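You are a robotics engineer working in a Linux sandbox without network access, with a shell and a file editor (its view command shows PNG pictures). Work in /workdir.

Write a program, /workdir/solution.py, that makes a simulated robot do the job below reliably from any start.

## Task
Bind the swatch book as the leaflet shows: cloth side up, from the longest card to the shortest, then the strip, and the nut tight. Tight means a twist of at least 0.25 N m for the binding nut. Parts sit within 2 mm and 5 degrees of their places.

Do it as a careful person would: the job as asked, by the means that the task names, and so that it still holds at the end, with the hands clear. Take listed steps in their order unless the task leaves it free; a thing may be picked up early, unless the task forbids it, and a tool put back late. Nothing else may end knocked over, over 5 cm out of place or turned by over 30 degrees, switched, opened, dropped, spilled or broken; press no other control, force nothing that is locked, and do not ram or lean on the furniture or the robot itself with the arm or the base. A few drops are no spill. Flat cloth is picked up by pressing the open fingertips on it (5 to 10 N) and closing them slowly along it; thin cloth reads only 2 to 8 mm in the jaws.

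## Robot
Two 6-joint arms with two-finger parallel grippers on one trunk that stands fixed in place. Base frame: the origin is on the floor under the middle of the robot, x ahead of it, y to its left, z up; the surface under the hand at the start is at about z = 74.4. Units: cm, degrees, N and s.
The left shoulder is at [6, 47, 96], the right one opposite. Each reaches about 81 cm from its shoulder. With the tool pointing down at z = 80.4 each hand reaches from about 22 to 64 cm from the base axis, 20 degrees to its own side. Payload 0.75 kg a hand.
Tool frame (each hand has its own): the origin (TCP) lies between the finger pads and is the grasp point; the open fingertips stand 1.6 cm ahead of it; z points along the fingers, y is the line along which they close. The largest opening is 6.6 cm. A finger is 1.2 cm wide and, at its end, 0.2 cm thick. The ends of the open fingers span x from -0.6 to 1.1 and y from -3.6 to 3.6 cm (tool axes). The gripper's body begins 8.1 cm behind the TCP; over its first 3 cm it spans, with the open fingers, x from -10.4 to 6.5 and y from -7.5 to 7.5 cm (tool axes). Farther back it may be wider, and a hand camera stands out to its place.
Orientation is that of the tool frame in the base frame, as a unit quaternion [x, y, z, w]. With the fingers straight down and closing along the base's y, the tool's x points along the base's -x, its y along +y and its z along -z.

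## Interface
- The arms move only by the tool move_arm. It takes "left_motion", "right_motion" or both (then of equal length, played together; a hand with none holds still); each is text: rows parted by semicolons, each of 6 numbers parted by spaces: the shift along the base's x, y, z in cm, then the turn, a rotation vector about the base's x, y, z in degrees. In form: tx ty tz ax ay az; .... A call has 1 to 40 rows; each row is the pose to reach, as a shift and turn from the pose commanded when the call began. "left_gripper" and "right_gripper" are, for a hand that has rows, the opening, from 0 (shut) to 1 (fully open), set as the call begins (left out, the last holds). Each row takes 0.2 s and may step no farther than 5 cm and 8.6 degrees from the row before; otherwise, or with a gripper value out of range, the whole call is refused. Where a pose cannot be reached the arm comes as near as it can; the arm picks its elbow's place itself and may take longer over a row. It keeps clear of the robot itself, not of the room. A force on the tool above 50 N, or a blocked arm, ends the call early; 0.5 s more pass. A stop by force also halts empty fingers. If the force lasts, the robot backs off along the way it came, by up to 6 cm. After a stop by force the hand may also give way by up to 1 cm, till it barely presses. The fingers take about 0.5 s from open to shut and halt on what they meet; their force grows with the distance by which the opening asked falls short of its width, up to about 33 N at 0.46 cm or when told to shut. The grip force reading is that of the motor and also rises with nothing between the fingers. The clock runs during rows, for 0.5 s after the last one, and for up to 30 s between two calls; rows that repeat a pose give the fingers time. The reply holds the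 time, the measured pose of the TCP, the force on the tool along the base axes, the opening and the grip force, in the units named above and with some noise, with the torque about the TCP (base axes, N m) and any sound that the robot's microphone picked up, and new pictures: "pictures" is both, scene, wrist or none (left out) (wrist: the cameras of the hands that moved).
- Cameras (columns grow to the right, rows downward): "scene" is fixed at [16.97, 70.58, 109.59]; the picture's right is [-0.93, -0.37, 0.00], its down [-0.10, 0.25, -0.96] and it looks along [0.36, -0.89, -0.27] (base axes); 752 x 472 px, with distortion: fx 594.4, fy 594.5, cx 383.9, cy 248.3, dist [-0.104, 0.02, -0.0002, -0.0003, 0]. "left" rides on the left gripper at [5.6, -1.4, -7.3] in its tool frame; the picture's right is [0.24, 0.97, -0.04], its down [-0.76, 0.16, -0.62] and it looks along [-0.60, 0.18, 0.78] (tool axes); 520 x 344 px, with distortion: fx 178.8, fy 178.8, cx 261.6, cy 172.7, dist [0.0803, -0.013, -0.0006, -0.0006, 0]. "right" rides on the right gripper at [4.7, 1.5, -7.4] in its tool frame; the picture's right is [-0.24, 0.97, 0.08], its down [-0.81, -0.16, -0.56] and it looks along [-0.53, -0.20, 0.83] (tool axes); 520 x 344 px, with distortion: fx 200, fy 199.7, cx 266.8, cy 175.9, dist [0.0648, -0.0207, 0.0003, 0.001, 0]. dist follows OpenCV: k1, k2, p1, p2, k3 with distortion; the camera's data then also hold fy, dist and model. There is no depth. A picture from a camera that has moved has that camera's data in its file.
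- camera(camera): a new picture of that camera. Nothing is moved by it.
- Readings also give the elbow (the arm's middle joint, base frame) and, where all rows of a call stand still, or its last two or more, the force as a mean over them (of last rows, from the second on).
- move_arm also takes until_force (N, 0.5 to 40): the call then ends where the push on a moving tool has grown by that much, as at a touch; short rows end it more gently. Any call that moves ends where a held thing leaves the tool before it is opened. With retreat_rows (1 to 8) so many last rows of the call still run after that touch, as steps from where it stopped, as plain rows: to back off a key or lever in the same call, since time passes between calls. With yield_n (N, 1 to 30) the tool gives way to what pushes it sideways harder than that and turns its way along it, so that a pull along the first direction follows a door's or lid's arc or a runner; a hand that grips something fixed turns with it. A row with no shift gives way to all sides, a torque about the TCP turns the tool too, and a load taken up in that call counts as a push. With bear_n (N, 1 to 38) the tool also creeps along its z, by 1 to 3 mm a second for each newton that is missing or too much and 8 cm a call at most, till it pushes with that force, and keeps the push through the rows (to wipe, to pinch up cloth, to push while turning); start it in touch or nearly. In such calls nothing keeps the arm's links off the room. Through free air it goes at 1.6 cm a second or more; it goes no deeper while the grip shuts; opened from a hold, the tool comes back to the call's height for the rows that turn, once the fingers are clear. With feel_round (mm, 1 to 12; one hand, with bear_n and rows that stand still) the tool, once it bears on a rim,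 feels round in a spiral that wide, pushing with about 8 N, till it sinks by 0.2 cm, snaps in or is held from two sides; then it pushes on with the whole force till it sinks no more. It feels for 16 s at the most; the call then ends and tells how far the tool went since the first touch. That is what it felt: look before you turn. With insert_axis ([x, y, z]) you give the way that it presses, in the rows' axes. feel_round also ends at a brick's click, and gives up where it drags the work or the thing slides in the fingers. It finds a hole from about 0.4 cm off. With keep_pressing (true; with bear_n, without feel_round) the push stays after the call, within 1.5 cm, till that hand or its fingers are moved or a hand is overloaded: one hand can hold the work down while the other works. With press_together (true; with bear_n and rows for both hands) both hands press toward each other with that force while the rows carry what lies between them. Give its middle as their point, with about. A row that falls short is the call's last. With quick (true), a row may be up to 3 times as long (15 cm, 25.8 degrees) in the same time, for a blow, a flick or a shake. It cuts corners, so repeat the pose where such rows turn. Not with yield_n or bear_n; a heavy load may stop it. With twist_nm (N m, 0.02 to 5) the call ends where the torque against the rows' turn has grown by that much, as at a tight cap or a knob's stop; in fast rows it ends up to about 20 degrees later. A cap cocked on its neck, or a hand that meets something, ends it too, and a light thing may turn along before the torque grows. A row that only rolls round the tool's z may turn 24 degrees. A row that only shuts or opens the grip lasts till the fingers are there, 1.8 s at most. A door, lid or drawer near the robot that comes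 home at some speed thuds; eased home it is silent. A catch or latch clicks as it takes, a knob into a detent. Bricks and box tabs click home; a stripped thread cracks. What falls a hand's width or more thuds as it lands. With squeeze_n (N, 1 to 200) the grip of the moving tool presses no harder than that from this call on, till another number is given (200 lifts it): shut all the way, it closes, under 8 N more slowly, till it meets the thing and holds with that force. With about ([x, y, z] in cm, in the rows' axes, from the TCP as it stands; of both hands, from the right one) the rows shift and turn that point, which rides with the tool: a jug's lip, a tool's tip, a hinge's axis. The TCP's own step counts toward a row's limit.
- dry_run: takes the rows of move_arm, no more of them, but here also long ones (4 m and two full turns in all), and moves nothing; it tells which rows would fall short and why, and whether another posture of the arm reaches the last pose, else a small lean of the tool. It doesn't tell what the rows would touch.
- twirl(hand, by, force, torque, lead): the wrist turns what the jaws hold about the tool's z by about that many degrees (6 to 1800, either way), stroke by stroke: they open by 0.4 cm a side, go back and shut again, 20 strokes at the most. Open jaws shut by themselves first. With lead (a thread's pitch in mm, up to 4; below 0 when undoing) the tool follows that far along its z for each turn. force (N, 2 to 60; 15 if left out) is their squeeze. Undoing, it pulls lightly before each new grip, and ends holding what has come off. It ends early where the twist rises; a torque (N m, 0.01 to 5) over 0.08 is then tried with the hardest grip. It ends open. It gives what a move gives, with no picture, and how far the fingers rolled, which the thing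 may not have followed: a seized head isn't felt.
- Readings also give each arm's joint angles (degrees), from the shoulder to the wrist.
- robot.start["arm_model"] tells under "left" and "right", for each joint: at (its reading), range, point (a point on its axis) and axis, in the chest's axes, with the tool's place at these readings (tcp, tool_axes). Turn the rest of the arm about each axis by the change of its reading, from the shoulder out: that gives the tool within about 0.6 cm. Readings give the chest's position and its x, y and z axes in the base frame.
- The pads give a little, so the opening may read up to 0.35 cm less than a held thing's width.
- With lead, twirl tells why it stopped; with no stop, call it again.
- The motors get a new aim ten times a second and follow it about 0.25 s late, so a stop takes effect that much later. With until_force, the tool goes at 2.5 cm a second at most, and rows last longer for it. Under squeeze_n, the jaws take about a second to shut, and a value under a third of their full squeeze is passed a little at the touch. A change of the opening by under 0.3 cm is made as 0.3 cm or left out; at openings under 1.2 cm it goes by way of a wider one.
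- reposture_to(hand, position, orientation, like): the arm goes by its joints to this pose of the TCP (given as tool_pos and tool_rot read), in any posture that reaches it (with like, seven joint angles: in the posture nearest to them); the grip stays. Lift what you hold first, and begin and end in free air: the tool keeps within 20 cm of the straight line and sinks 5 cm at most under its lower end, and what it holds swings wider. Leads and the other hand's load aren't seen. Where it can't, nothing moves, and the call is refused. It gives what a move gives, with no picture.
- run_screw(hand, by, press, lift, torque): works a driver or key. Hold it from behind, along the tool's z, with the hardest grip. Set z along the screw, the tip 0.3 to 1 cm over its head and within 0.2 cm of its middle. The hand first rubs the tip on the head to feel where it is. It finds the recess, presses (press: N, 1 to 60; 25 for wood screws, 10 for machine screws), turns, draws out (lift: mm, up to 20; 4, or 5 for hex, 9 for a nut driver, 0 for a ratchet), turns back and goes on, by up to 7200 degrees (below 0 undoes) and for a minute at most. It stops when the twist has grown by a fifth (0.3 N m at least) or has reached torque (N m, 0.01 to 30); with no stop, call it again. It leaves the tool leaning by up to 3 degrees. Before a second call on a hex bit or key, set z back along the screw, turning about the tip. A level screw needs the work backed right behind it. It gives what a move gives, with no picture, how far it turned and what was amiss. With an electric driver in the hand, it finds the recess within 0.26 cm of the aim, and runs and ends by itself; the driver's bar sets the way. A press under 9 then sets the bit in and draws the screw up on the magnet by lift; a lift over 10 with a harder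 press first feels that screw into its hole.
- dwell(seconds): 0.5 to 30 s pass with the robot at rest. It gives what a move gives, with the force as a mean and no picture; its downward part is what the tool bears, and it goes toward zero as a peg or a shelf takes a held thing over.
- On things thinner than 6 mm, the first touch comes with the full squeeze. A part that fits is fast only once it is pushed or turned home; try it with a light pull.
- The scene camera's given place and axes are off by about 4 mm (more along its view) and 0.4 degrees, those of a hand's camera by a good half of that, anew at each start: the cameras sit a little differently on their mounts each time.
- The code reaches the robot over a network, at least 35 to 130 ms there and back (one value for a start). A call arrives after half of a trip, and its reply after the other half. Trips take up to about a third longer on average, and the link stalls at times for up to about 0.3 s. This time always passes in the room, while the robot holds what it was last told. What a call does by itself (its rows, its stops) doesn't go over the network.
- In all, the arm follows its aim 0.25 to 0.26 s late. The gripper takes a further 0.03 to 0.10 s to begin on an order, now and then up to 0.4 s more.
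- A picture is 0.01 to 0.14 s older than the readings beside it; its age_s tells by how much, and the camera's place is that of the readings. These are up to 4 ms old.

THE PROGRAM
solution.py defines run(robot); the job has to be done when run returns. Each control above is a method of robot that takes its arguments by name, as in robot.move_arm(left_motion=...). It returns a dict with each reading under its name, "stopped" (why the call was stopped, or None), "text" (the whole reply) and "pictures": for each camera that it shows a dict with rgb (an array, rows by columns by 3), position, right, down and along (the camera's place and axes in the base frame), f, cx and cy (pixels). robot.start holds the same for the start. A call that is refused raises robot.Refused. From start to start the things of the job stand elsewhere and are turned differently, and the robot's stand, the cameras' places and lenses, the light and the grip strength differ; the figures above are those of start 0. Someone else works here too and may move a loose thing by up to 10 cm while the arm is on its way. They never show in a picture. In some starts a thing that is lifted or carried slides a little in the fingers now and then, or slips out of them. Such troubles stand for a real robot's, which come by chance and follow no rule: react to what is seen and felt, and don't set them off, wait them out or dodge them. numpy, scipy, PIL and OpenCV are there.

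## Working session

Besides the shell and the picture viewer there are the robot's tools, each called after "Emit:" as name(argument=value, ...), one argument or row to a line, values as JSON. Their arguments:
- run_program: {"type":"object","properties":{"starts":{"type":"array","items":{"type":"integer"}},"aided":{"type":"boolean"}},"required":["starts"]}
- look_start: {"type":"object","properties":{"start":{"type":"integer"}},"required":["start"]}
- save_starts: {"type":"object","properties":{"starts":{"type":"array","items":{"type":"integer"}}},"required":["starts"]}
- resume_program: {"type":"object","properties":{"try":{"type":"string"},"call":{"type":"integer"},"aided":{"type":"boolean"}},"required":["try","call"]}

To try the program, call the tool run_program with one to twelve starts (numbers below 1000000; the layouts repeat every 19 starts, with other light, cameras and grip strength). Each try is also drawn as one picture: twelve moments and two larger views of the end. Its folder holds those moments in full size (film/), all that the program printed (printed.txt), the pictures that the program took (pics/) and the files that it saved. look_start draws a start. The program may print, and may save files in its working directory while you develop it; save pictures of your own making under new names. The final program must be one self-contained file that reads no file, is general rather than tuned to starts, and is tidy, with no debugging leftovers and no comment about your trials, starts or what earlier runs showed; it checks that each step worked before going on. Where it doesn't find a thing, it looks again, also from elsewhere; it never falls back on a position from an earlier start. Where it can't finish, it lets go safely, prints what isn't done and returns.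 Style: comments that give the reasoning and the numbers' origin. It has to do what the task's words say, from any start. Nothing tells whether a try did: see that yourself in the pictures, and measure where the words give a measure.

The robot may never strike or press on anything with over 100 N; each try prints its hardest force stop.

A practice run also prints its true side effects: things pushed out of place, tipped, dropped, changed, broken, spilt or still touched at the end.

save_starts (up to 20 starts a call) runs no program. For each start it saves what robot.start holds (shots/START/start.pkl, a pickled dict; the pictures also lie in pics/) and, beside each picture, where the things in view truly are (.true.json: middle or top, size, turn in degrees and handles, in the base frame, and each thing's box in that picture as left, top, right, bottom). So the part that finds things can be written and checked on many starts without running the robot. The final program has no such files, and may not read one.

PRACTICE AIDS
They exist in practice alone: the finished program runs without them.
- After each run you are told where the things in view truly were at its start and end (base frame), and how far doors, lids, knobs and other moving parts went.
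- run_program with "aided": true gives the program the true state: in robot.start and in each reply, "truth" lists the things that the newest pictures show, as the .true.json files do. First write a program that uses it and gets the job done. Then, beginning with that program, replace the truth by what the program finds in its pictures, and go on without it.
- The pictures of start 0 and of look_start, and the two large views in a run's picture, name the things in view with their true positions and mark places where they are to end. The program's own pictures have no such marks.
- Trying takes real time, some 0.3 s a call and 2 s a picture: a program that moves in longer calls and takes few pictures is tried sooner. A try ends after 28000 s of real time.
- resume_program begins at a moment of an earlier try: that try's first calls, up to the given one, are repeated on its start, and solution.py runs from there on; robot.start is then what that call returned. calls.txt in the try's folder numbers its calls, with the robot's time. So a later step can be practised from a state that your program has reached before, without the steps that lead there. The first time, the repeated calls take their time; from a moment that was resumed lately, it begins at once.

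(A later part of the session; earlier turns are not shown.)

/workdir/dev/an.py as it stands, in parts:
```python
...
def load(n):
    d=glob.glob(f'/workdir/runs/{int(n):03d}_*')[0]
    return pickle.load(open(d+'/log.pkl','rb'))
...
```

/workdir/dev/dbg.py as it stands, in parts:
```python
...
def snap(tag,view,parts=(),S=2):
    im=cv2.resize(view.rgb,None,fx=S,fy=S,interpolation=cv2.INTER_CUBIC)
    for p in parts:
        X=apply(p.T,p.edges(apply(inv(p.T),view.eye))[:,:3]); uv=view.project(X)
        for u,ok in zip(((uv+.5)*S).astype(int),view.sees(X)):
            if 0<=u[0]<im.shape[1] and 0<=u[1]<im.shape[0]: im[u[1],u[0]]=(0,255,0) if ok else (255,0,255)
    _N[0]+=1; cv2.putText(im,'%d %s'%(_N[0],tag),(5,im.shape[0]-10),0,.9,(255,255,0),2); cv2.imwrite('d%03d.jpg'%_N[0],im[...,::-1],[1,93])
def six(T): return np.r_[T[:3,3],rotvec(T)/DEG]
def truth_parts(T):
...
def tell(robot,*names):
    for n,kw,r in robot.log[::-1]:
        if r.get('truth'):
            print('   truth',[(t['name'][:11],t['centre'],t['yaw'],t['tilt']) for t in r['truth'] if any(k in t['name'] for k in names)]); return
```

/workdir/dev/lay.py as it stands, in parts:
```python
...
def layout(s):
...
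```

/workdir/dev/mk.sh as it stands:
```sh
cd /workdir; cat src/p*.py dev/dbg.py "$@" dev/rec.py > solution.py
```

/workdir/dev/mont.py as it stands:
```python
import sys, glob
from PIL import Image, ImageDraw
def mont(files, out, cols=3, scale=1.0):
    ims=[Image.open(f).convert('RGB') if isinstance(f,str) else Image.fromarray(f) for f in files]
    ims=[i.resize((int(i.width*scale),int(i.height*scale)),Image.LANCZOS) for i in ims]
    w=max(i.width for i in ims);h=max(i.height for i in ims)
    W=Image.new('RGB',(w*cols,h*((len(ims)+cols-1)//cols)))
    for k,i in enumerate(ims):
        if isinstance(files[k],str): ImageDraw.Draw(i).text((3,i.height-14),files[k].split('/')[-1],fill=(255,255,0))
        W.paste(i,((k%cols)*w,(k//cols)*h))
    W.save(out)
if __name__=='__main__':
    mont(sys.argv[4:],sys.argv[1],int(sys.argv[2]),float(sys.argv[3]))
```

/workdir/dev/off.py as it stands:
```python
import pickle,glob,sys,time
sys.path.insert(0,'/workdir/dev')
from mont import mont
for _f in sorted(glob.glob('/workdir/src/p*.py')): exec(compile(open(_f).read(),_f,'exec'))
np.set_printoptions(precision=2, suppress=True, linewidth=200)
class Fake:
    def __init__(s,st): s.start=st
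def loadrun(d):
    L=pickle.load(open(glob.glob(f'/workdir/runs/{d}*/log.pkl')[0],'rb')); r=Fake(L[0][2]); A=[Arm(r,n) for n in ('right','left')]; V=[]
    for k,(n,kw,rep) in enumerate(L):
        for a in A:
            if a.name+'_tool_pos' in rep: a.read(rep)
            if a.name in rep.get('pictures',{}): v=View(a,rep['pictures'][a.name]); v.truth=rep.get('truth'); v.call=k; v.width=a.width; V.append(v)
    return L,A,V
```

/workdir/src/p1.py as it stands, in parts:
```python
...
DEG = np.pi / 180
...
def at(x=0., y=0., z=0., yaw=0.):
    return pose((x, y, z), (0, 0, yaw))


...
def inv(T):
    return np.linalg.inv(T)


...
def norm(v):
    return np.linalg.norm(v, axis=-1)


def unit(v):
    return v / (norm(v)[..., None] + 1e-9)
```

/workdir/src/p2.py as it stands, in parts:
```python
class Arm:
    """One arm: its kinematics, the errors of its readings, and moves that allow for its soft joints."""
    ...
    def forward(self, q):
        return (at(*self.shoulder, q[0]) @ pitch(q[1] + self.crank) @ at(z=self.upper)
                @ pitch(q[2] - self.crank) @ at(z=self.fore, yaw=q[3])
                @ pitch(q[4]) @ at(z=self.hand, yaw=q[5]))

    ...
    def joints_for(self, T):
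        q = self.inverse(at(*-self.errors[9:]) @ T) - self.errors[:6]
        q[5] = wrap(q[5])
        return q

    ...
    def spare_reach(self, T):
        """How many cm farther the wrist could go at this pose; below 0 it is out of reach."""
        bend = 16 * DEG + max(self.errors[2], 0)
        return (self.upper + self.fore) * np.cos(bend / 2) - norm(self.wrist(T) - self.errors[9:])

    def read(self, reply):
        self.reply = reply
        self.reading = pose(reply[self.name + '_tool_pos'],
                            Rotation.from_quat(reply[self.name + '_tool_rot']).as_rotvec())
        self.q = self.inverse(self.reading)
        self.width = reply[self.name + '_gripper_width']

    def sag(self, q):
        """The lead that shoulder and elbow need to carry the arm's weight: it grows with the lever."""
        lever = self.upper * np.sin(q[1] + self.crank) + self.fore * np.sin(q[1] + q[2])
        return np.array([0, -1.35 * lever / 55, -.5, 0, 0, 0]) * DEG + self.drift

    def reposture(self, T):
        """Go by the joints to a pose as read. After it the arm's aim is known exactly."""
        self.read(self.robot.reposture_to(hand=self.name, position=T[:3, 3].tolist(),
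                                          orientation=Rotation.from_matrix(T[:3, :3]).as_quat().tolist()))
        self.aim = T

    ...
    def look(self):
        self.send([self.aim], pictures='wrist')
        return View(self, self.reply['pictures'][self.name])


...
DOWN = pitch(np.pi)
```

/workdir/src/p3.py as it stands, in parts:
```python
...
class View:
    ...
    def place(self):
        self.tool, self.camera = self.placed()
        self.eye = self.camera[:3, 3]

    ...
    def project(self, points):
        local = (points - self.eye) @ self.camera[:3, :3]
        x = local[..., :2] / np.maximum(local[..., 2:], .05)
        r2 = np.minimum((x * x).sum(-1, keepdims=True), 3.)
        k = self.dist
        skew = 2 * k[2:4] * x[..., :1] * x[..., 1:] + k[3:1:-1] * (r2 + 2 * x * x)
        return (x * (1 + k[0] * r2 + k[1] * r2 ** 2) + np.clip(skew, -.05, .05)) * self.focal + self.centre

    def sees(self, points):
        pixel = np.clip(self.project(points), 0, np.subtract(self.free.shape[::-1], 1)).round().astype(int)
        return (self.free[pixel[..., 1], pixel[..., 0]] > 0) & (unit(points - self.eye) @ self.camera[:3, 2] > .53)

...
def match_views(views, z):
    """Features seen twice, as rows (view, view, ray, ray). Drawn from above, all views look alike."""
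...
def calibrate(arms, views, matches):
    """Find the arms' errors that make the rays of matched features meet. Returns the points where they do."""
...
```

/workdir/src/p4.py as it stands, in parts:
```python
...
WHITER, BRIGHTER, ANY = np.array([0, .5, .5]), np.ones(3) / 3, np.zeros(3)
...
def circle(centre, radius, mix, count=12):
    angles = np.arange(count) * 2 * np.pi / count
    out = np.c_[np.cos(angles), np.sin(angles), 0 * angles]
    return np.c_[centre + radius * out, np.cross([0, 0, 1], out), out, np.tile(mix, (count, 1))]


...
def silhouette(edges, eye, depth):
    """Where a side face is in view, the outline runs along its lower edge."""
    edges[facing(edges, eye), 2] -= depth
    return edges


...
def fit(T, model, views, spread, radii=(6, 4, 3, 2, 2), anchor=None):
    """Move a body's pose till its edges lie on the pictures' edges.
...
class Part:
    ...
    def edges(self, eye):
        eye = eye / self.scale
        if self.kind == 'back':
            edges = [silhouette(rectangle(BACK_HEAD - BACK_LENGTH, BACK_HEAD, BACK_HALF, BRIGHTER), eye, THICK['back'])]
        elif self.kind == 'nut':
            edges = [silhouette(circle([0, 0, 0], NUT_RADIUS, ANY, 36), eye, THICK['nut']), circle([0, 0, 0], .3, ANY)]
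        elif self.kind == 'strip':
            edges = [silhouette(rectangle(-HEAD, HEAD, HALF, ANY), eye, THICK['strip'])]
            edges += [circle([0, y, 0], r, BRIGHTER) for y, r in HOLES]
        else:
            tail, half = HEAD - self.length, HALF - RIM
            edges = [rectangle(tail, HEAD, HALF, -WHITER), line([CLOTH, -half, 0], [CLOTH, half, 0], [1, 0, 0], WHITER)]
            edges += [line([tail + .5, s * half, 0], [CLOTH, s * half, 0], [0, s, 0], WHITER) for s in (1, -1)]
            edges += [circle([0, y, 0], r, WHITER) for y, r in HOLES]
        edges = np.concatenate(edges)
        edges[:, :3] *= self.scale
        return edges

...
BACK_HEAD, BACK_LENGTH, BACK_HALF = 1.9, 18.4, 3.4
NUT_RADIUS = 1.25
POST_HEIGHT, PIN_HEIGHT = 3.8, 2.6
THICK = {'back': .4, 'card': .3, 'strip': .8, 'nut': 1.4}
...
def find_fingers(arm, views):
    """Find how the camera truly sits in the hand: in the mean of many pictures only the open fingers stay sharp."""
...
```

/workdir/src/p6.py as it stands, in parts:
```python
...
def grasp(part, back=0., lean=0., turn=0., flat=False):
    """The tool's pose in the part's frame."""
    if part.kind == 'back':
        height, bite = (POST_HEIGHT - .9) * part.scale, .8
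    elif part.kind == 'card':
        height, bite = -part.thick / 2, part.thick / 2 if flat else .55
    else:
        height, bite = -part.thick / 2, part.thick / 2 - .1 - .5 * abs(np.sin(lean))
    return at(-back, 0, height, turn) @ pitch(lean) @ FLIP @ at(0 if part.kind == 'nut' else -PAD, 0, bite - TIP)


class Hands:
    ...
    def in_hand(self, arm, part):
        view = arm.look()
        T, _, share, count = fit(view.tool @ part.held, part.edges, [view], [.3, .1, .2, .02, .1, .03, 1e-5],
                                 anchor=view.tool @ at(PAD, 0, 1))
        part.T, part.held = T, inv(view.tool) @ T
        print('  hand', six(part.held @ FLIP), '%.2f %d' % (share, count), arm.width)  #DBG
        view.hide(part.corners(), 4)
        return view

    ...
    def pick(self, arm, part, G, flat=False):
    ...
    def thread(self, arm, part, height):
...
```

View /workdir/v/a.png

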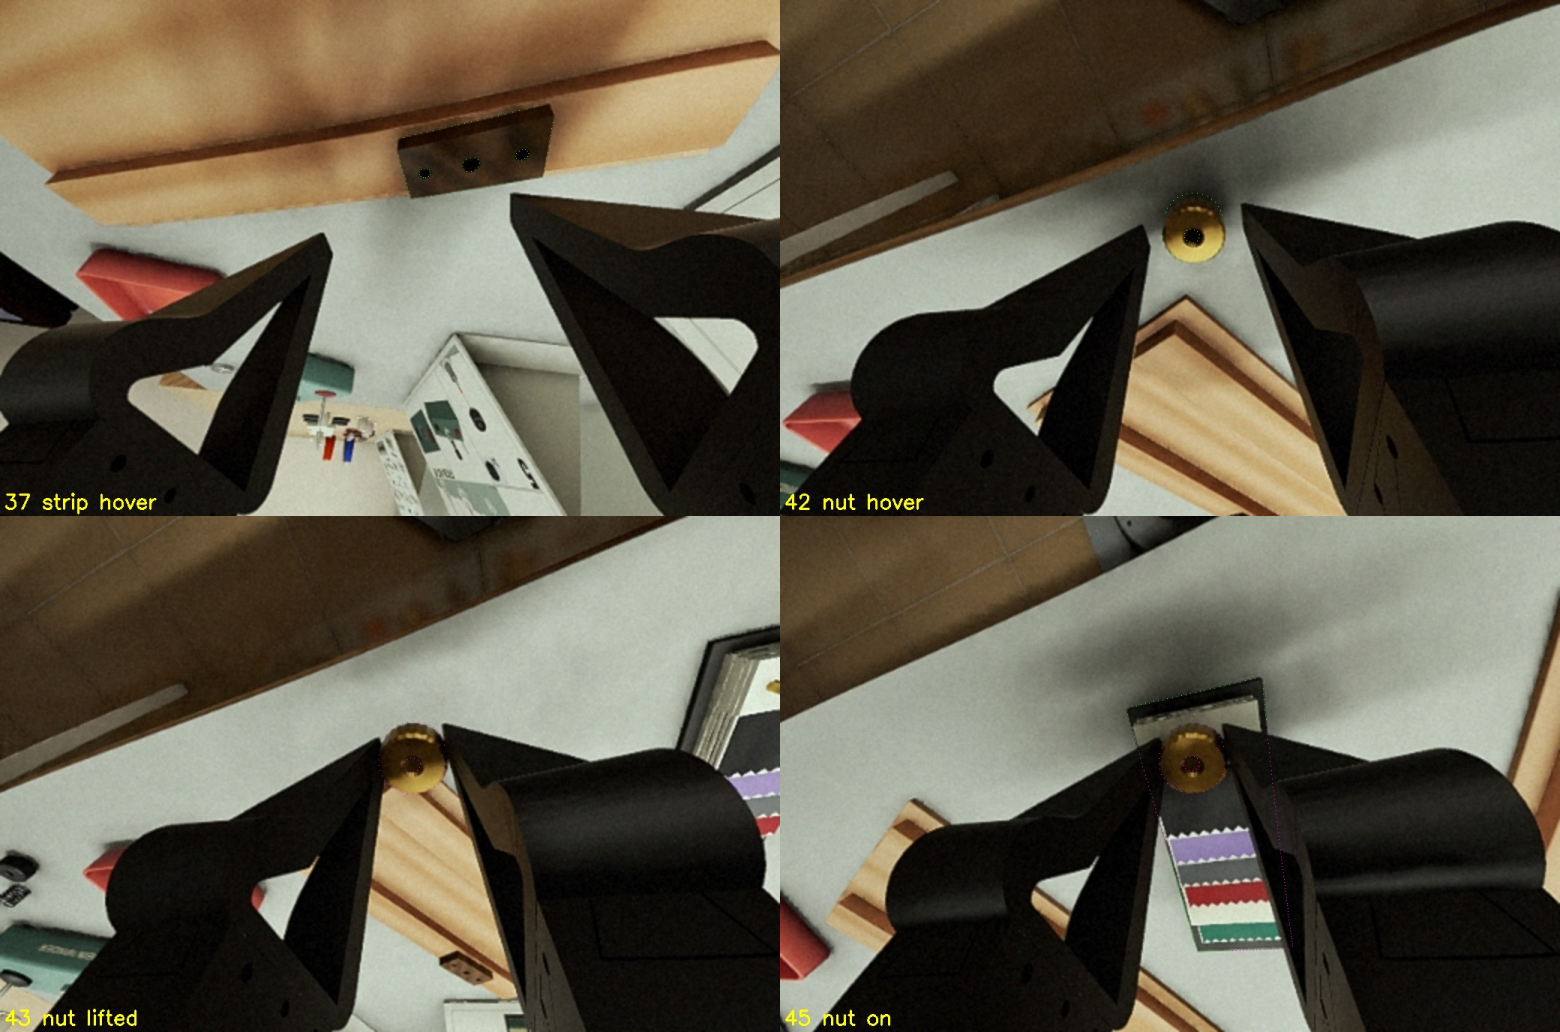

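```bash
cd /workdir/dev && cat > a13.py <<'E'
from off import *
exec(open('dbg.py').read())
L,A,V=loadrun('014')
for a in A: find_fingers(a,[v for v in V[:20] if v.arm is a])
calibrate(A,V[:20],match_views(V[:20],76))
for v in V: v.place()
parts=truth_parts(L[0][2]['truth']); n=parts['nut']; print(n.T[:3,3],n.scale)
print([t for t in L[0][2]['truth'] if 'nut' in t['name']])
ims=[]
for v in V:
    if v.call>len(L)-45 and False: break
    c=n.T[:3,3]-[0,0,.6]
    if v.sees(c) and norm(v.eye-c)<30:
        el=np.degrees(np.arcsin(unit(v.eye-c)[2]))
        if el>45: continue
        u=v.project(c); r=190*2.2/norm(v.eye-c)
        # upright billboard
        d=unit(c-v.eye); rt=unit(np.cross(d,[0,0,1])); up=np.cross(rt,d)
        g=np.linspace(-2,2,240); P=c+g[None,:,None]*rt-g[:,None,None]*up
        im=cv2.remap(v.rgb,v.project(P).astype(np.float32),None,cv2.INTER_CUBIC)
        cv2.putText(im,'%d el%d d%d'%(v.call,el,norm(v.eye-c)),(2,14),0,.5,(255,0,0)); ims.append((norm(v.eye-c),im))
ims.sort(key=lambda t:t[0]); print(len(ims))
mont([i for _,i in ims[::max(1,len(ims)//18)][:18]],'/workdir/v/a.png',6)
E
python a13.py
```

```text
[ 31.4  -16.5   75.95] 0.9293478260869567
[{'name': 'binding nut', 'centre': [31.4, -16.5, 75.3], 'size': [2.3, 2.3, 1.3], 'yaw': -176.0, 'tilt': 0, 'foot_top_z': [74.6, 76.0]}]
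18
```

View /workdir/v/a.png

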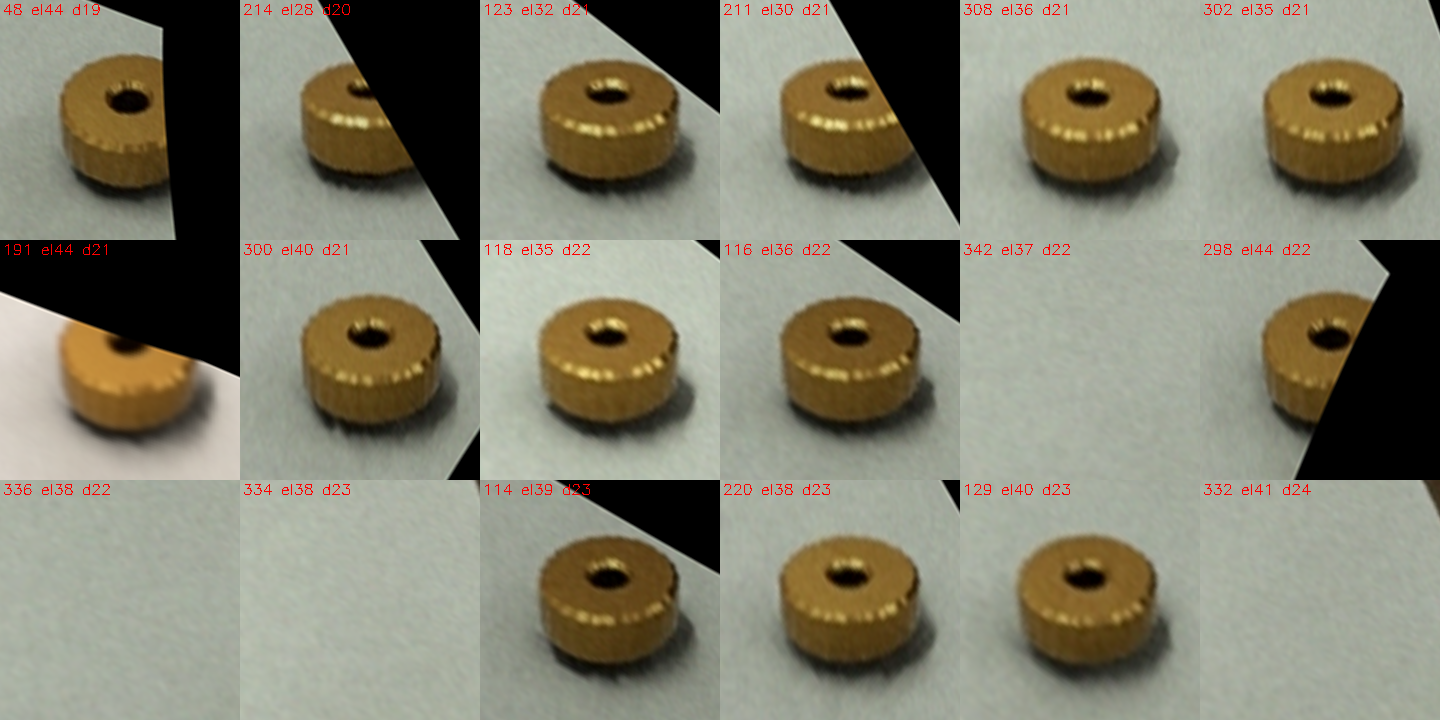

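```bash
cd /workdir/dev && cat > a14.py <<'E'
from off import *
exec(open('dbg.py').read())
L,A,V=loadrun('014')
for a in A: find_fingers(a,[v for v in V[:20] if v.arm is a])
calibrate(A,V[:20],match_views(V[:20],76))
for v in V: v.place()
parts=truth_parts(L[0][2]['truth']); n=parts['nut']; s=n.scale
c=n.T[:3,3]
VV=[v for v in V if v.sees(c) and norm(v.eye-c)<24 and v.truth and any(t['name']=='binding nut' and norm(np.array(t['centre'])-[31.4,-16.5,75.3])<.1 for t in v.truth)]
print(len(VV),[(v.call,int(norm(v.eye-c))) for v in VV])
BR=np.array([-.5,0,.5])
def model(R,top,dep,rh,zh,mix):
    def f(eye):
        e=np.r_[silhouette(circle([0,0,-top],R,mix,36),eye/s,dep),circle([0,0,-zh],rh,BRIGHTER)]; e[:,:3]*=s; return e
    return f
for mix in (BR,ANY):
  for R in (1.17,1.21,1.25):
    for dep in (.7,.8,.9):
      for rh,zh in ((.3,.1),(.33,.1)):
        T,g,sh,k=fit(n.T,model(R,.1,dep,rh,zh,mix),VV,[1,1,.5,1e-4,1e-4,1e-4,1e-5]); print(mix[0],R,dep,rh,six(inv(n.T)@T)[:3],'%.2f'%sh)
E
python a14.py; cd /workdir; python - <<'E'
import json,glob
for s in range(19):
    for f in glob.glob(f'shots/{s}/pics/*scene*.true.json'):
        d=json.load(open(f)); d=d if isinstance(d,list) else d.get('things',d)
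        print(s,[(t['centre'],t.get('tilt')) for t in d if t['name']=='binding nut'],end='; ')
E
```

```text
24 [(16, 21), (18, 21), (44, 22), (46, 19), (48, 18), (57, 21), (103, 17), (112, 17), (114, 22), (116, 21), (118, 21), (123, 20), (129, 23), (158, 21), (211, 21), (214, 20), (220, 23), (298, 22), (300, 21), (302, 21), (308, 20), (317, 15), (319, 12), (321, 10)]
-0.5 1.17 0.7 0.3 [-0.07 -0.16  0.03] 0.62
-0.5 1.17 0.7 0.33 [-0.07 -0.16  0.03] 0.65
-0.5 1.17 0.8 0.3 [-0.08 -0.16  0.02] 0.64
-0.5 1.17 0.8 0.33 [-0.08 -0.15  0.02] 0.67
-0.5 1.17 0.9 0.3 [-0.08 -0.16  0.02] 0.76
-0.5 1.17 0.9 0.33 [-0.07 -0.16  0.02] 0.78
-0.5 1.21 0.7 0.3 [-0.06 -0.17 -0.01] 0.64
-0.5 1.21 0.7 0.33 [-0.06 -0.16 -0.02] 0.66
-0.5 1.21 0.8 0.3 [-0.06 -0.17 -0.02] 0.71
-0.5 1.21 0.8 0.33 [-0.06 -0.16 -0.02] 0.74
-0.5 1.21 0.9 0.3 [-0.05 -0.17 -0.  ] 0.76
-0.5 1.21 0.9 0.33 [-0.05 -0.17 -0.01] 0.79
-0.5 1.25 0.7 0.3 [-0.04 -0.18 -0.06] 0.63
-0.5 1.25 0.7 0.33 [-0.05 -0.17 -0.06] 0.64
-0.5 1.25 0.8 0.3 [-0.04 -0.18 -0.04] 0.72
-0.5 1.25 0.8 0.33 [-0.04 -0.17 -0.04] 0.74
-0.5 1.25 0.9 0.3 [-0.02 -0.19 -0.02] 0.69
-0.5 1.25 0.9 0.33 [-0.03 -0.18 -0.02] 0.71
0.0 1.17 0.7 0.3 [-0.1  -0.14  0.06] 0.60
0.0 1.17 0.7 0.33 [-0.09 -0.14  0.05] 0.63
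0.0 1.17 0.8 0.3 [-0.1  -0.15  0.04] 0.62
0.0 1.17 0.8 0.33 [-0.1  -0.15  0.04] 0.65
0.0 1.17 0.9 0.3 [-0.08 -0.16  0.02] 0.75
0.0 1.17 0.9 0.33 [-0.07 -0.15  0.02] 0.78
0.0 1.21 0.7 0.3 [-0.09 -0.16  0.02] 0.66
0.0 1.21 0.7 0.33 [-0.09 -0.16  0.02] 0.67
0.0 1.21 0.8 0.3 [-0.09 -0.17  0.01] 0.76
0.0 1.21 0.8 0.33 [-0.09 -0.16  0.01] 0.79
0.0 1.21 0.9 0.3 [-0.08 -0.17  0.02] 0.84
0.0 1.21 0.9 0.33 [-0.08 -0.17  0.02] 0.85
0.0 1.25 0.7 0.3 [-0.06 -0.18 -0.03] 0.72
0.0 1.25 0.7 0.33 [-0.07 -0.17 -0.03] 0.73
0.0 1.25 0.8 0.3 [-0.06 -0.18 -0.02] 0.82
0.0 1.25 0.8 0.33 [-0.06 -0.17 -0.02] 0.84
0.0 1.25 0.9 0.3 [-0.05 -0.18 -0.  ] 0.80
0.0 1.25 0.9 0.33 [-0.05 -0.18  0.  ] 0.82
0 [([45.9, -27.9, 75.1], 0)]; 1 [([46.0, -21.3, 74.8], 0)]; 2 [([52.0, -18.3, 74.5], 0)]; 3 [([36.6, -18.5, 75.4], 0)]; 4 [([42.4, -41.7, 74.7], 0)]; 5 [([30.2, -24.0, 75.2], 0)]; 6 [([57.4, -27.8, 75.3], 0)]; 7 [([32.3, -0.2, 74.2], 0)]; 8 [([38.4, -17.1, 76.1], 0)]; 9 [([24.3, -21.3, 75.5], 0)]; 10 [([34.3, -14.8, 74.8], 0)]; 11 [([43.9, -23.6, 73.9], 16)]; 12 [([37.9, -22.0, 75.9], 0)]; 13 [([31.4, -16.5, 75.3], 0)]; 14 [([23.6, -16.2, 75.4], 0)]; 15 [([31.5, -12.2, 75.1], 0)]; 16 [([44.7, -26.8, 74.5], 0)]; 17 [([55.3, -23.6, 74.7], 0)]; 18 [([51.8, 5.0, 73.9], 0)]; 
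```

```bash
cd /workdir/dev && cat lay.py mont.py && python - <<'E'
import json,glob,cv2,numpy as np
from mont import mont
ims=[]
for s in (11,2,18,17,6,4):
    for f in glob.glob(f'../shots/{s}/pics/*.true.json'):
        d=json.load(open(f)); d=d if isinstance(d,list) else d.get('things',d)
        for t in d:
            if t['name']=='binding nut' and 'left' not in f:
                b=[v for k,v in t.items() if 'box' in k][0]; im=cv2.imread(f.replace('.true.json','.png'))[...,::-1]
                c=((b[0]+b[2])/2,(b[1]+b[3])/2); im=cv2.resize(cv2.getRectSubPix(np.ascontiguousarray(im),(80,80),c),(320,320),interpolation=cv2.INTER_CUBIC); cv2.putText(im,str(s),(4,20),0,.7,(255,0,0),2); ims.append(im)
mont(ims,'/workdir/v/a.png',4)
E
```

```text
import json,glob,pickle,numpy as np
def layout(s):
    T={}
    for f in sorted(glob.glob(f'/workdir/shots/{s}/pics/*.true.json')):
        d=json.load(open(f))
        d=d if isinstance(d,list) else d.get('things',d)
        for t in d:
            k=t['name']
            if k=='card rest': k+=' L' if t['centre'][1]>0 else ' R'
            T[k]=t
    return T
if __name__=='__main__':
    import cv2
    from mont import mont
    ims=[]
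    col=dict(green=(0,140,80),cream=(220,200,150),red=(200,0,40),grey=(110,110,120),purple=(150,120,220),black=(0,0,0),swatch=(60,60,60),card=(240,215,180))
    r=4.2
    for s in range(19):
        T=layout(s); im=np.full((int(58*r),int(90*r),3),255,np.uint8)
        px=lambda P:np.round(np.c_[(42-P[:,1])*r,(73-P[:,0])*r]*16).astype(np.int32)
        for k in sorted(T,key=lambda k:T[k]['foot_top_z'][0]-9*('rest' in k)):
            t=T[k]; a=np.radians(t['yaw']); R=np.array([[np.cos(a),-np.sin(a)],[np.sin(a),np.cos(a)]]); w,l=t['size'][:2]
            P=np.array([[-1,-1],[1,-1],[1,1],[-1,1]])*[w/2,l/2]@R.T+t['centre'][:2]
            c=col.get(k.split()[0],(220,220,255)); c=(130,70,20) if 'strip' in k else (230,180,0) if 'nut' in k else c
            cv2.fillConvexPoly(im,px(P),c,cv2.LINE_AA,4)
            if 'swatch' in k:
                P=np.array([[-w/2,l/2],[w/2,l/2],[w/2,l/2-2.6],[-w/2,l/2-2.6]])@R.T+t['centre'][:2]
                cv2.fillConvexPoly(im,px(P),(0,200,255),cv2.LINE_AA,4)
        for sg in (1,-1): cv2.circle(im,tuple(int(v) for v in px(np.array([[6,47*sg]]))[0]),int(60*r*16),(255,0,0),1,cv2.LINE_AA,4)
        cv2.putText(im,str(s),(3,15),0,.5,(0,0,0)); im[:,0]=0; im[0]=0; ims.append(im)
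    mont(ims,'/workdir/v/a.png',4)
import sys, glob
from PIL import Image, ImageDraw
def mont(files, out, cols=3, scale=1.0):
    ims=[Image.open(f).convert('RGB') if isinstance(f,str) else Image.fromarray(f) for f in files]
    ims=[i.resize((int(i.width*scale),int(i.height*scale)),Image.LANCZOS) for i in ims]
    w=max(i.width for i in ims);h=max(i.height for i in ims)
    W=Image.new('RGB',(w*cols,h*((len(ims)+cols-1)//cols)))
    for k,i in enumerate(ims):
        if isinstance(files[k],str): ImageDraw.Draw(i).text((3,i.height-14),files[k].split('/')[-1],fill=(255,255,0))
        W.paste(i,((k%cols)*w,(k//cols)*h))
    W.save(out)
if __name__=='__main__':
    mont(sys.argv[4:],sys.argv[1],int(sys.argv[2]),float(sys.argv[3]))
```

View /workdir/v/a.png

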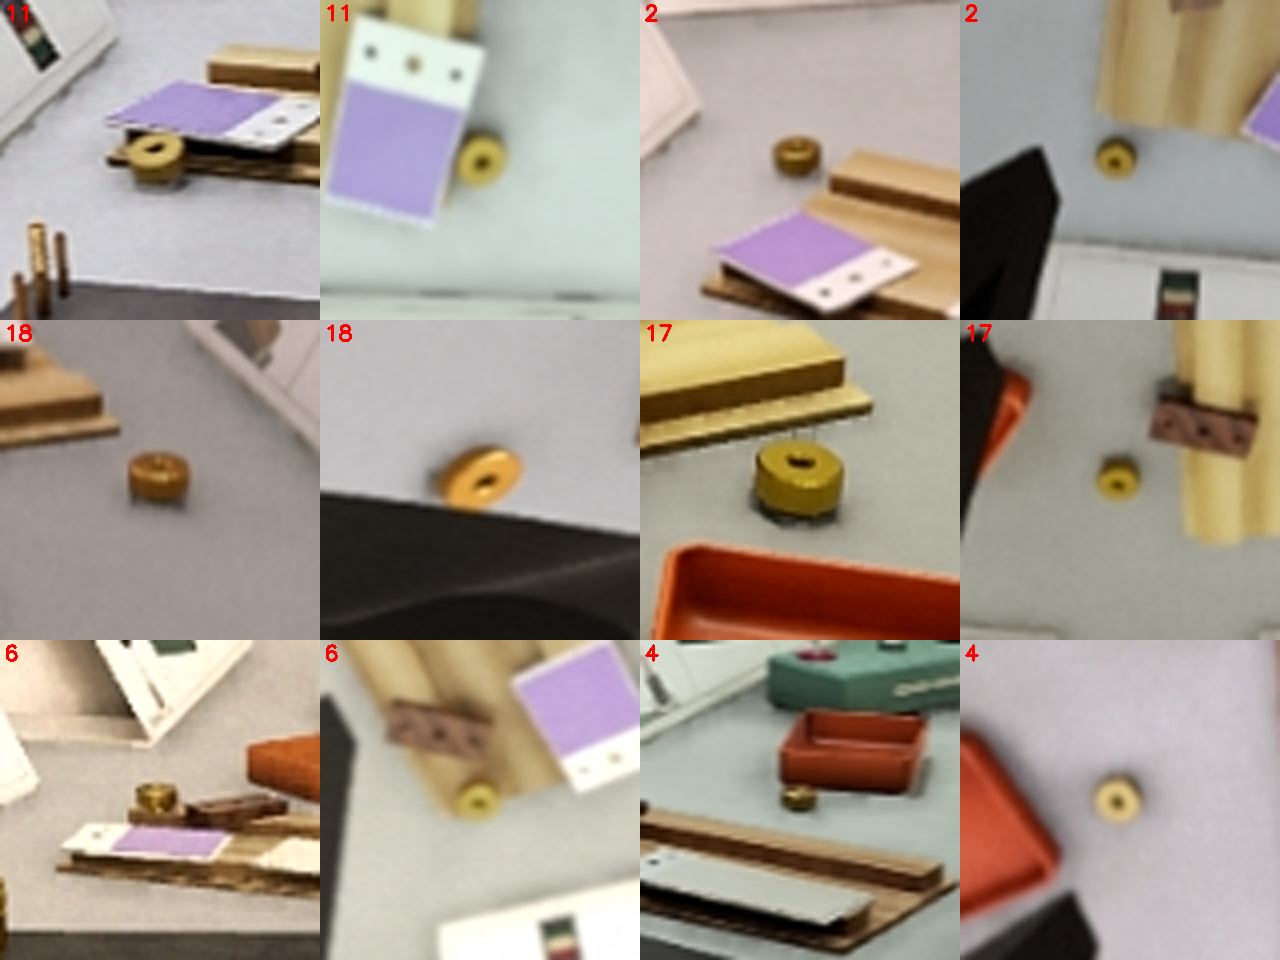

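```bash
cd /workdir/dev && python - <<'E'
from lay import *
for s in range(19):
    T=layout(s); tz=T['swatch book back']['foot_top_z'][0]
    print(s,'tz',tz,[(k.split()[0]+k[-3:],t['tilt'],round(t['foot_top_z'][0]-tz,1)) for k,t in T.items() if ('swatch' in k or 'binding' in k) and (t['tilt']>0 or 'nut' in k or 'strip' in k)], 'missing',9-sum(('swatch' in k or 'binding' in k) and 'leaflet' not in k for k in T))
print(layout(6).keys())
E
python lay.py
```

```text
0 tz 74.4 [('bindingrip', 0, 1.7), ('bindingnut', 0, 0.0)] missing 0
1 tz 73.6 [('bindingrip', 0, 1.7), ('bindingnut', 0, 0.5)] missing 0
2 tz 73.8 [('bindingrip', 0, 1.7), ('bindingnut', 0, 0.0)] missing 0
3 tz 73.0 [('bindingrip', 0, 1.6), ('bindingnut', 0, 1.6)] missing 0
4 tz 74.0 [('bindingrip', 0, 1.7), ('bindingnut', 0, 0.0)] missing 0
5 tz 74.5 [('bindingrip', 0, 1.5), ('bindingnut', 0, 0.0)] missing 0
6 tz 73.0 [('bindingrip', 0, 1.5), ('bindingnut', 0, 1.5)] missing 0
7 tz 73.5 [('bindingrip', 0, 1.6), ('bindingnut', 0, 0.0)] missing 0
8 tz 75.0 [('bindingrip', 0, 1.6), ('bindingnut', 0, 0.5)] missing 0
9 tz 74.9 [('bindingrip', 0, 1.5), ('bindingnut', 0, 0.0)] missing 0
10 tz 74.1 [('bindingrip', 0, 1.7), ('bindingnut', 0, 0.0)] missing 0
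11 tz 73.0 [('bindingrip', 0, 1.7), ('bindingnut', 16, -0.2)] missing 0
12 tz 74.7 [('bindingrip', 0, 1.6), ('bindingnut', 0, 0.5)] missing 0
13 tz 74.6 [('bindingrip', 0, 1.6), ('bindingnut', 0, 0.0)] missing 0
14 tz 74.7 [('bindingrip', 0, 1.6), ('bindingnut', 0, 0.0)] missing 0
15 tz 74.0 [('bindingrip', 0, 1.6), ('bindingnut', 0, 0.5)] missing 0
16 tz 73.8 [('bindingrip', 0, 1.7), ('bindingnut', 0, 0.0)] missing 0
17 tz 73.9 [('bindingrip', 0, 1.7), ('bindingnut', 0, 0.0)] missing 0
18 tz 73.1 [('bindingrip', 0, 1.7), ('bindingnut', 0, 0.0)] missing 0
dict_keys(['swatch book back', 'green satin swatch', 'cream cotton swatch', 'red satin swatch', 'grey wool swatch', 'purple lining swatch', 'black crepe swatch', 'binding strip', 'binding nut', 'card rest R', 'card rest L', 'orange tray', 'nozzle slider', 'jar lid', 'puffer bulb'])
```

View /workdir/v/a.png

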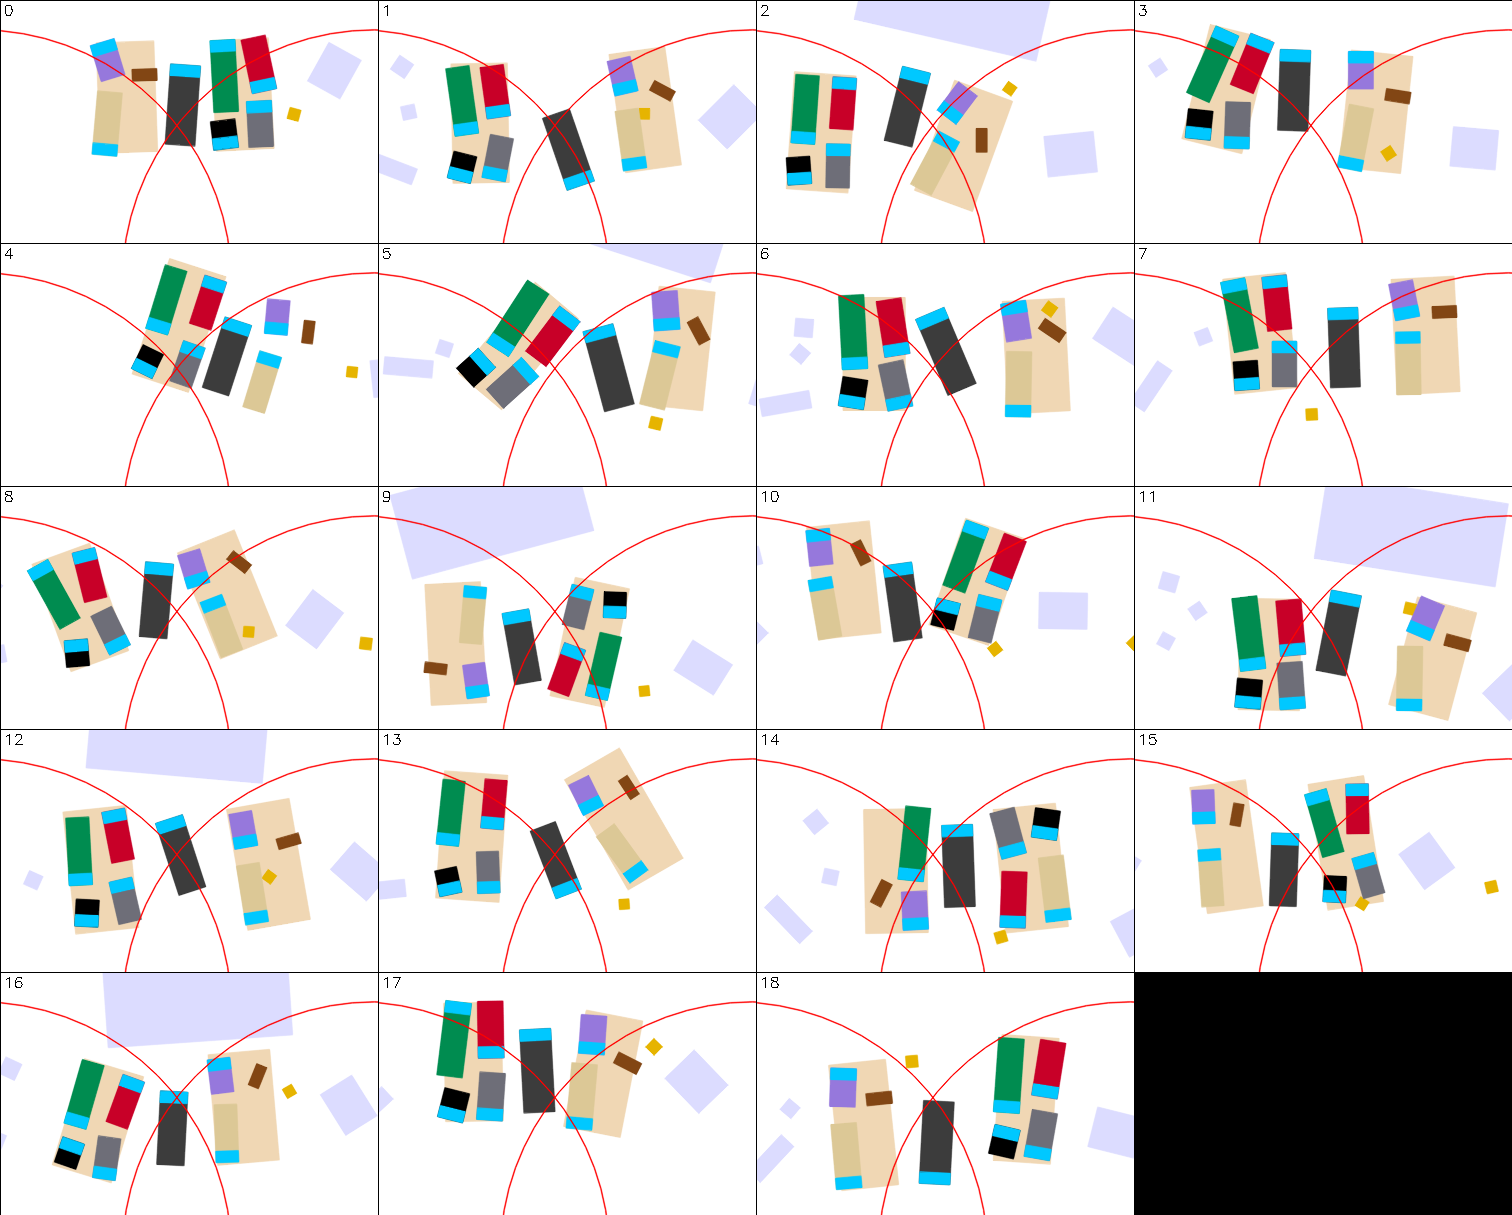

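```bash
cd /workdir; sed -n 285,305p runs/014_start32/calls.txt | cut -c1-150; cd dev; python - <<'E'
from off import *
L,A,V=loadrun('014')
for k in range(286,302): print(k,L[k][0],np.round(L[k][2]['left_tool_pos'],1),np.round(L[k][2]['right_tool_pos'],1),L[k][2]['clock'])
for a in A: find_fingers(a,[v for v in V[:20] if v.arm is a])
calibrate(A,V[:20],match_views(V[:20],76))
print([np.round(a.errors,6).tolist() for a in A]); print([np.round(a.mount,6).tolist() for a in A]); print(A[0].limits/DEG, A[0].upper,A[0].fore,A[0].hand,A[0].crank/DEG)
pickle.dump([(a.errors,a.mount) for a in A],open('/tmp/st014.pkl','wb'))
E
head -4 ../runs/014_start32/printed.txt
```

```text
285 415.6 s move_arm
286 416.8 s move_arm
287 417.7 s move_arm
288 418.7 s move_arm
289 419.7 s move_arm
290 420.7 s move_arm
291 421.8 s move_arm
292 422.8 s move_arm
293 423.8 s move_arm
294 427.6 s move_arm
295 429.0 s move_arm
296 429.8 s move_arm
297 432.6 s move_arm
298 433.3 s move_arm
299 434.4 s move_arm
300 435.2 s move_arm
301 436.6 s move_arm
302 437.4 s move_arm
303 438.8 s move_arm
304 439.8 s move_arm
305 440.8 s move_arm
286 move_arm [24.1 33.6 96.3] [ 57.6 -18.2  81.3] 416.8
287 move_arm [24.1 33.6 96.3] [ 57.5 -18.3  81.3] 417.7
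288 move_arm [24.1 33.6 96.3] [ 57.9 -18.   81. ] 418.7
289 move_arm [24.1 33.6 96.3] [ 58.1 -17.8  81.9] 419.7
290 move_arm [24.1 33.6 96.3] [ 58.1 -17.7  81.7] 420.7
291 move_arm [24.1 33.6 96.3] [ 58.  -17.7  81.4] 421.8
292 move_arm [24.1 33.6 96.3] [ 58.  -17.7  81.8] 422.8
293 move_arm [24.1 33.6 96.3] [ 57.8 -18.   80.6] 423.8
294 move_arm [24.1 33.6 96.3] [ 57.8 -17.9  81. ] 427.6
295 move_arm [24.1 33.6 96.3] [ 56.4 -18.9  82. ] 429.0
296 move_arm [24.1 33.6 96.3] [ 56.4 -18.9  81.8] 429.8
297 move_arm [24.1 33.6 96.3] [38.  -1.1 86. ] 432.6
298 move_arm [24.1 33.6 96.3] [38.  -1.1 85.9] 433.3
299 move_arm [24.1 33.6 96.3] [35.8 -0.9 84.6] 434.4
300 move_arm [24.1 33.6 96.3] [35.8 -0.9 84.6] 435.2
301 move_arm [24.1 33.6 96.3] [33.6 -1.1 84.2] 436.6
[[-0.00922, 0.003729, 0.000581, 0.031072, 0.012124, 0.049493, 0.125626, 0.192722, -0.409031, 0.127233, -0.148819, 0.126451], [-0.000177, 0.00377, -0.000529, 0.005326, 0.018412, -0.007713, -0.215834, 0.28277, 0.683585, 0.113427, 0.027826, 0.034765]]
[[[-0.24794, -0.806871, -0.536176, 4.781722], [0.964815, -0.155665, -0.211897, 1.206331], [0.08751, -0.569849, 0.817077, -7.609231], [0.0, 0.0, 0.0, 1.0]], [[0.183551, -0.824332, -0.535523, 5.066052], [0.9821, 0.130337, 0.135988, -1.559413], [-0.042301, -0.550898, 0.8335, -7.505621], [0.0, 0.0, 0.0, 1.0]]]
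[[-175.  175.]
 [-104.   70.]
 [   2.  178.]
 [-175.  175.]
 [-105.  126.]
 [-175.  175.]] 30.582063370544507 30.003523126459665 19.976411089082045 11.233599459373245
1.0
1.0
602 76.30134955368766 [-0.53  0.21  0.03  1.78  0.69  2.84  0.13  0.19 -0.41  0.13 -0.15  0.13] [-0.01  0.22 -0.03  0.31  1.05 -0.44 -0.22  0.28  0.68  0.11  0.03  0.03]
back [ 0.12 -0.13 -0.04 -0.41  0.04  0.63] 0.001 0.98 1662
```

```bash
cd /workdir && python - <<'E'
import re
s=open('src/p4.py').read()
s=s.replace("""edges = [silhouette(circle([0, 0, 0], NUT_RADIUS, ANY, 36), eye, THICK['nut']), circle([0, 0, 0], .3, ANY)]""",
"""edges = [silhouette(circle([0, 0, -.1], NUT_RADIUS, ANY, 36), eye, .88), circle([0, 0, -.1], .33, BRIGHTER)]""").replace("NUT_RADIUS = 1.25","NUT_RADIUS = 1.22")
open('src/p4.py','w').write(s)
s=open('src/p6.py').read()
s=s.replace("""[view], [.3, .1, .2, .02, .1, .03, 1e-5],""","""[view], [.3, .1, .2, .02, .1, .03, 1e-5] if part.kind != 'nut' else [.2, .2, .05, .002, .002, 1e-4, 1e-5],""")
s=s.replace("""    else:
        height, bite = -part.thick / 2, part.thick / 2 - .1""","""    elif part.kind == 'nut':
        height, bite = -.55 * part.scale, .55
    else:
        height, bite = -part.thick / 2, part.thick / 2 - .1""")
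open('src/p6.py','w').write(s)
E
cd dev; python - <<'E'
from off import *
L,A,V=loadrun('014')
for k in range(274,284): print(k,L[k][0],np.round(L[k][2]['left_tool_pos'],1),np.round(L[k][2]['right_tool_pos'],1),L[k][2]['clock'])
st=pickle.load(open('/tmp/st014.pkl','rb'))
open('st014.py','w').write('STATE=%r\nSTART=%r\n'%([(e.tolist(),m.tolist()) for e,m in st],{k:L[0][2][k] for k in ('arm_model','truth')}))
E
cat > e11.py <<'E'
def restore(robot):
    r=robot.move_arm(left_motion='0 0 0 0 0 0',right_motion='0 0 0 0 0 0',pictures='both'); robot.start={**r,'arm_model':START['arm_model']}
    A=[Arm(robot,n) for n in ('right','left')]
    for a,(e,m) in zip(A,STATE): a.errors=np.array(e); a.mount=np.array(m)
    return A
def brief(r): print([l for l in r['text'].split('\n') if not any(k in l for k in ('chest','elbow','rot','mean','picture','clock'))])
def scene(robot,tag):
    r=robot.camera(camera='scene'); cv2.imwrite('s_%s.png'%tag,r['pictures']['scene']['rgb'][...,::-1])
def run(robot):
    A=restore(robot)
    park=lambda a:at(24,34*a.side,96)@DOWN
    for a in A: a.reposture(park(a))
    parts=truth_parts(START['truth']); back=truth_parts(robot.start['truth'])['back']; s=back.scale
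    J=Hands(); J.back=back; height=1.8*s
    a=A[0]; p=parts['strip']
    G=max((grasp(p,0,12*DEG,t*DEG) for t in (90,-90)),key=lambda G:a.spare_reach(p.T@G)); print(a.spare_reach(p.T@G),a.joints_for(p.T@G)/DEG)
    opts=[(a.spare_reach(back.T@at(z=4,yaw=t)@G),a.joints_for(back.T@at(z=4,yaw=t)@G)/DEG) for t in (0,np.pi)]; print(opts)
    if opts[1][0]>opts[0][0]: p.T=p.T@at(yaw=np.pi); G=at(yaw=np.pi)@G
    J.pick(a,p,G); tell(robot,'strip'); J.thread(a,p,height); height+=p.thick; tell(robot,'strip','back')
    p=parts['nut']; p.T=at(*p.T[:3,3],np.pi)
    J.pick(a,p,grasp(p)); tell(robot,'nut'); J.thread(a,p,height); tell(robot,'nut','back'); print(len(robot.log))
    for i in range(4):
        r=robot.twirl(hand=a.name,by=360,lead=1); brief(r); a.read(r); a.aim=a.forward(a.q+a.sag(a.q)); snap('twirl',a.look()); tell(robot,'nut','back')
    scene(robot,'a')
E
cd ..; sh dev/mk.sh dev/st014.py dev/e11.py
```

```text
274 move_arm [34.7 -0.4 79.5] [ 24.4 -34.   96.3] 397.1
275 move_arm [34.8 -0.4 79.3] [ 24.4 -34.   96.3] 398.1
276 move_arm [34.7 -0.3 78.8] [ 24.4 -34.   96.3] 399.5
277 move_arm [34.7 -0.4 78.4] [ 24.4 -34.   96.3] 400.9
278 move_arm [34.8 -0.4 78.4] [ 24.4 -34.   96.3] 402.1
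279 move_arm [34.7 -0.2 84.2] [ 24.4 -34.   96.3] 404.1
280 move_arm [34.7 -0.3 84.2] [ 24.4 -34.   96.3] 404.9
281 move_arm [24.1 33.6 96.3] [ 24.4 -34.   96.3] 408.7
282 move_arm [24.1 33.6 96.3] [ 56.6 -19.2  81.9] 413.1
283 move_arm [24.1 33.6 96.3] [ 56.6 -19.2  81.9] 413.9
```

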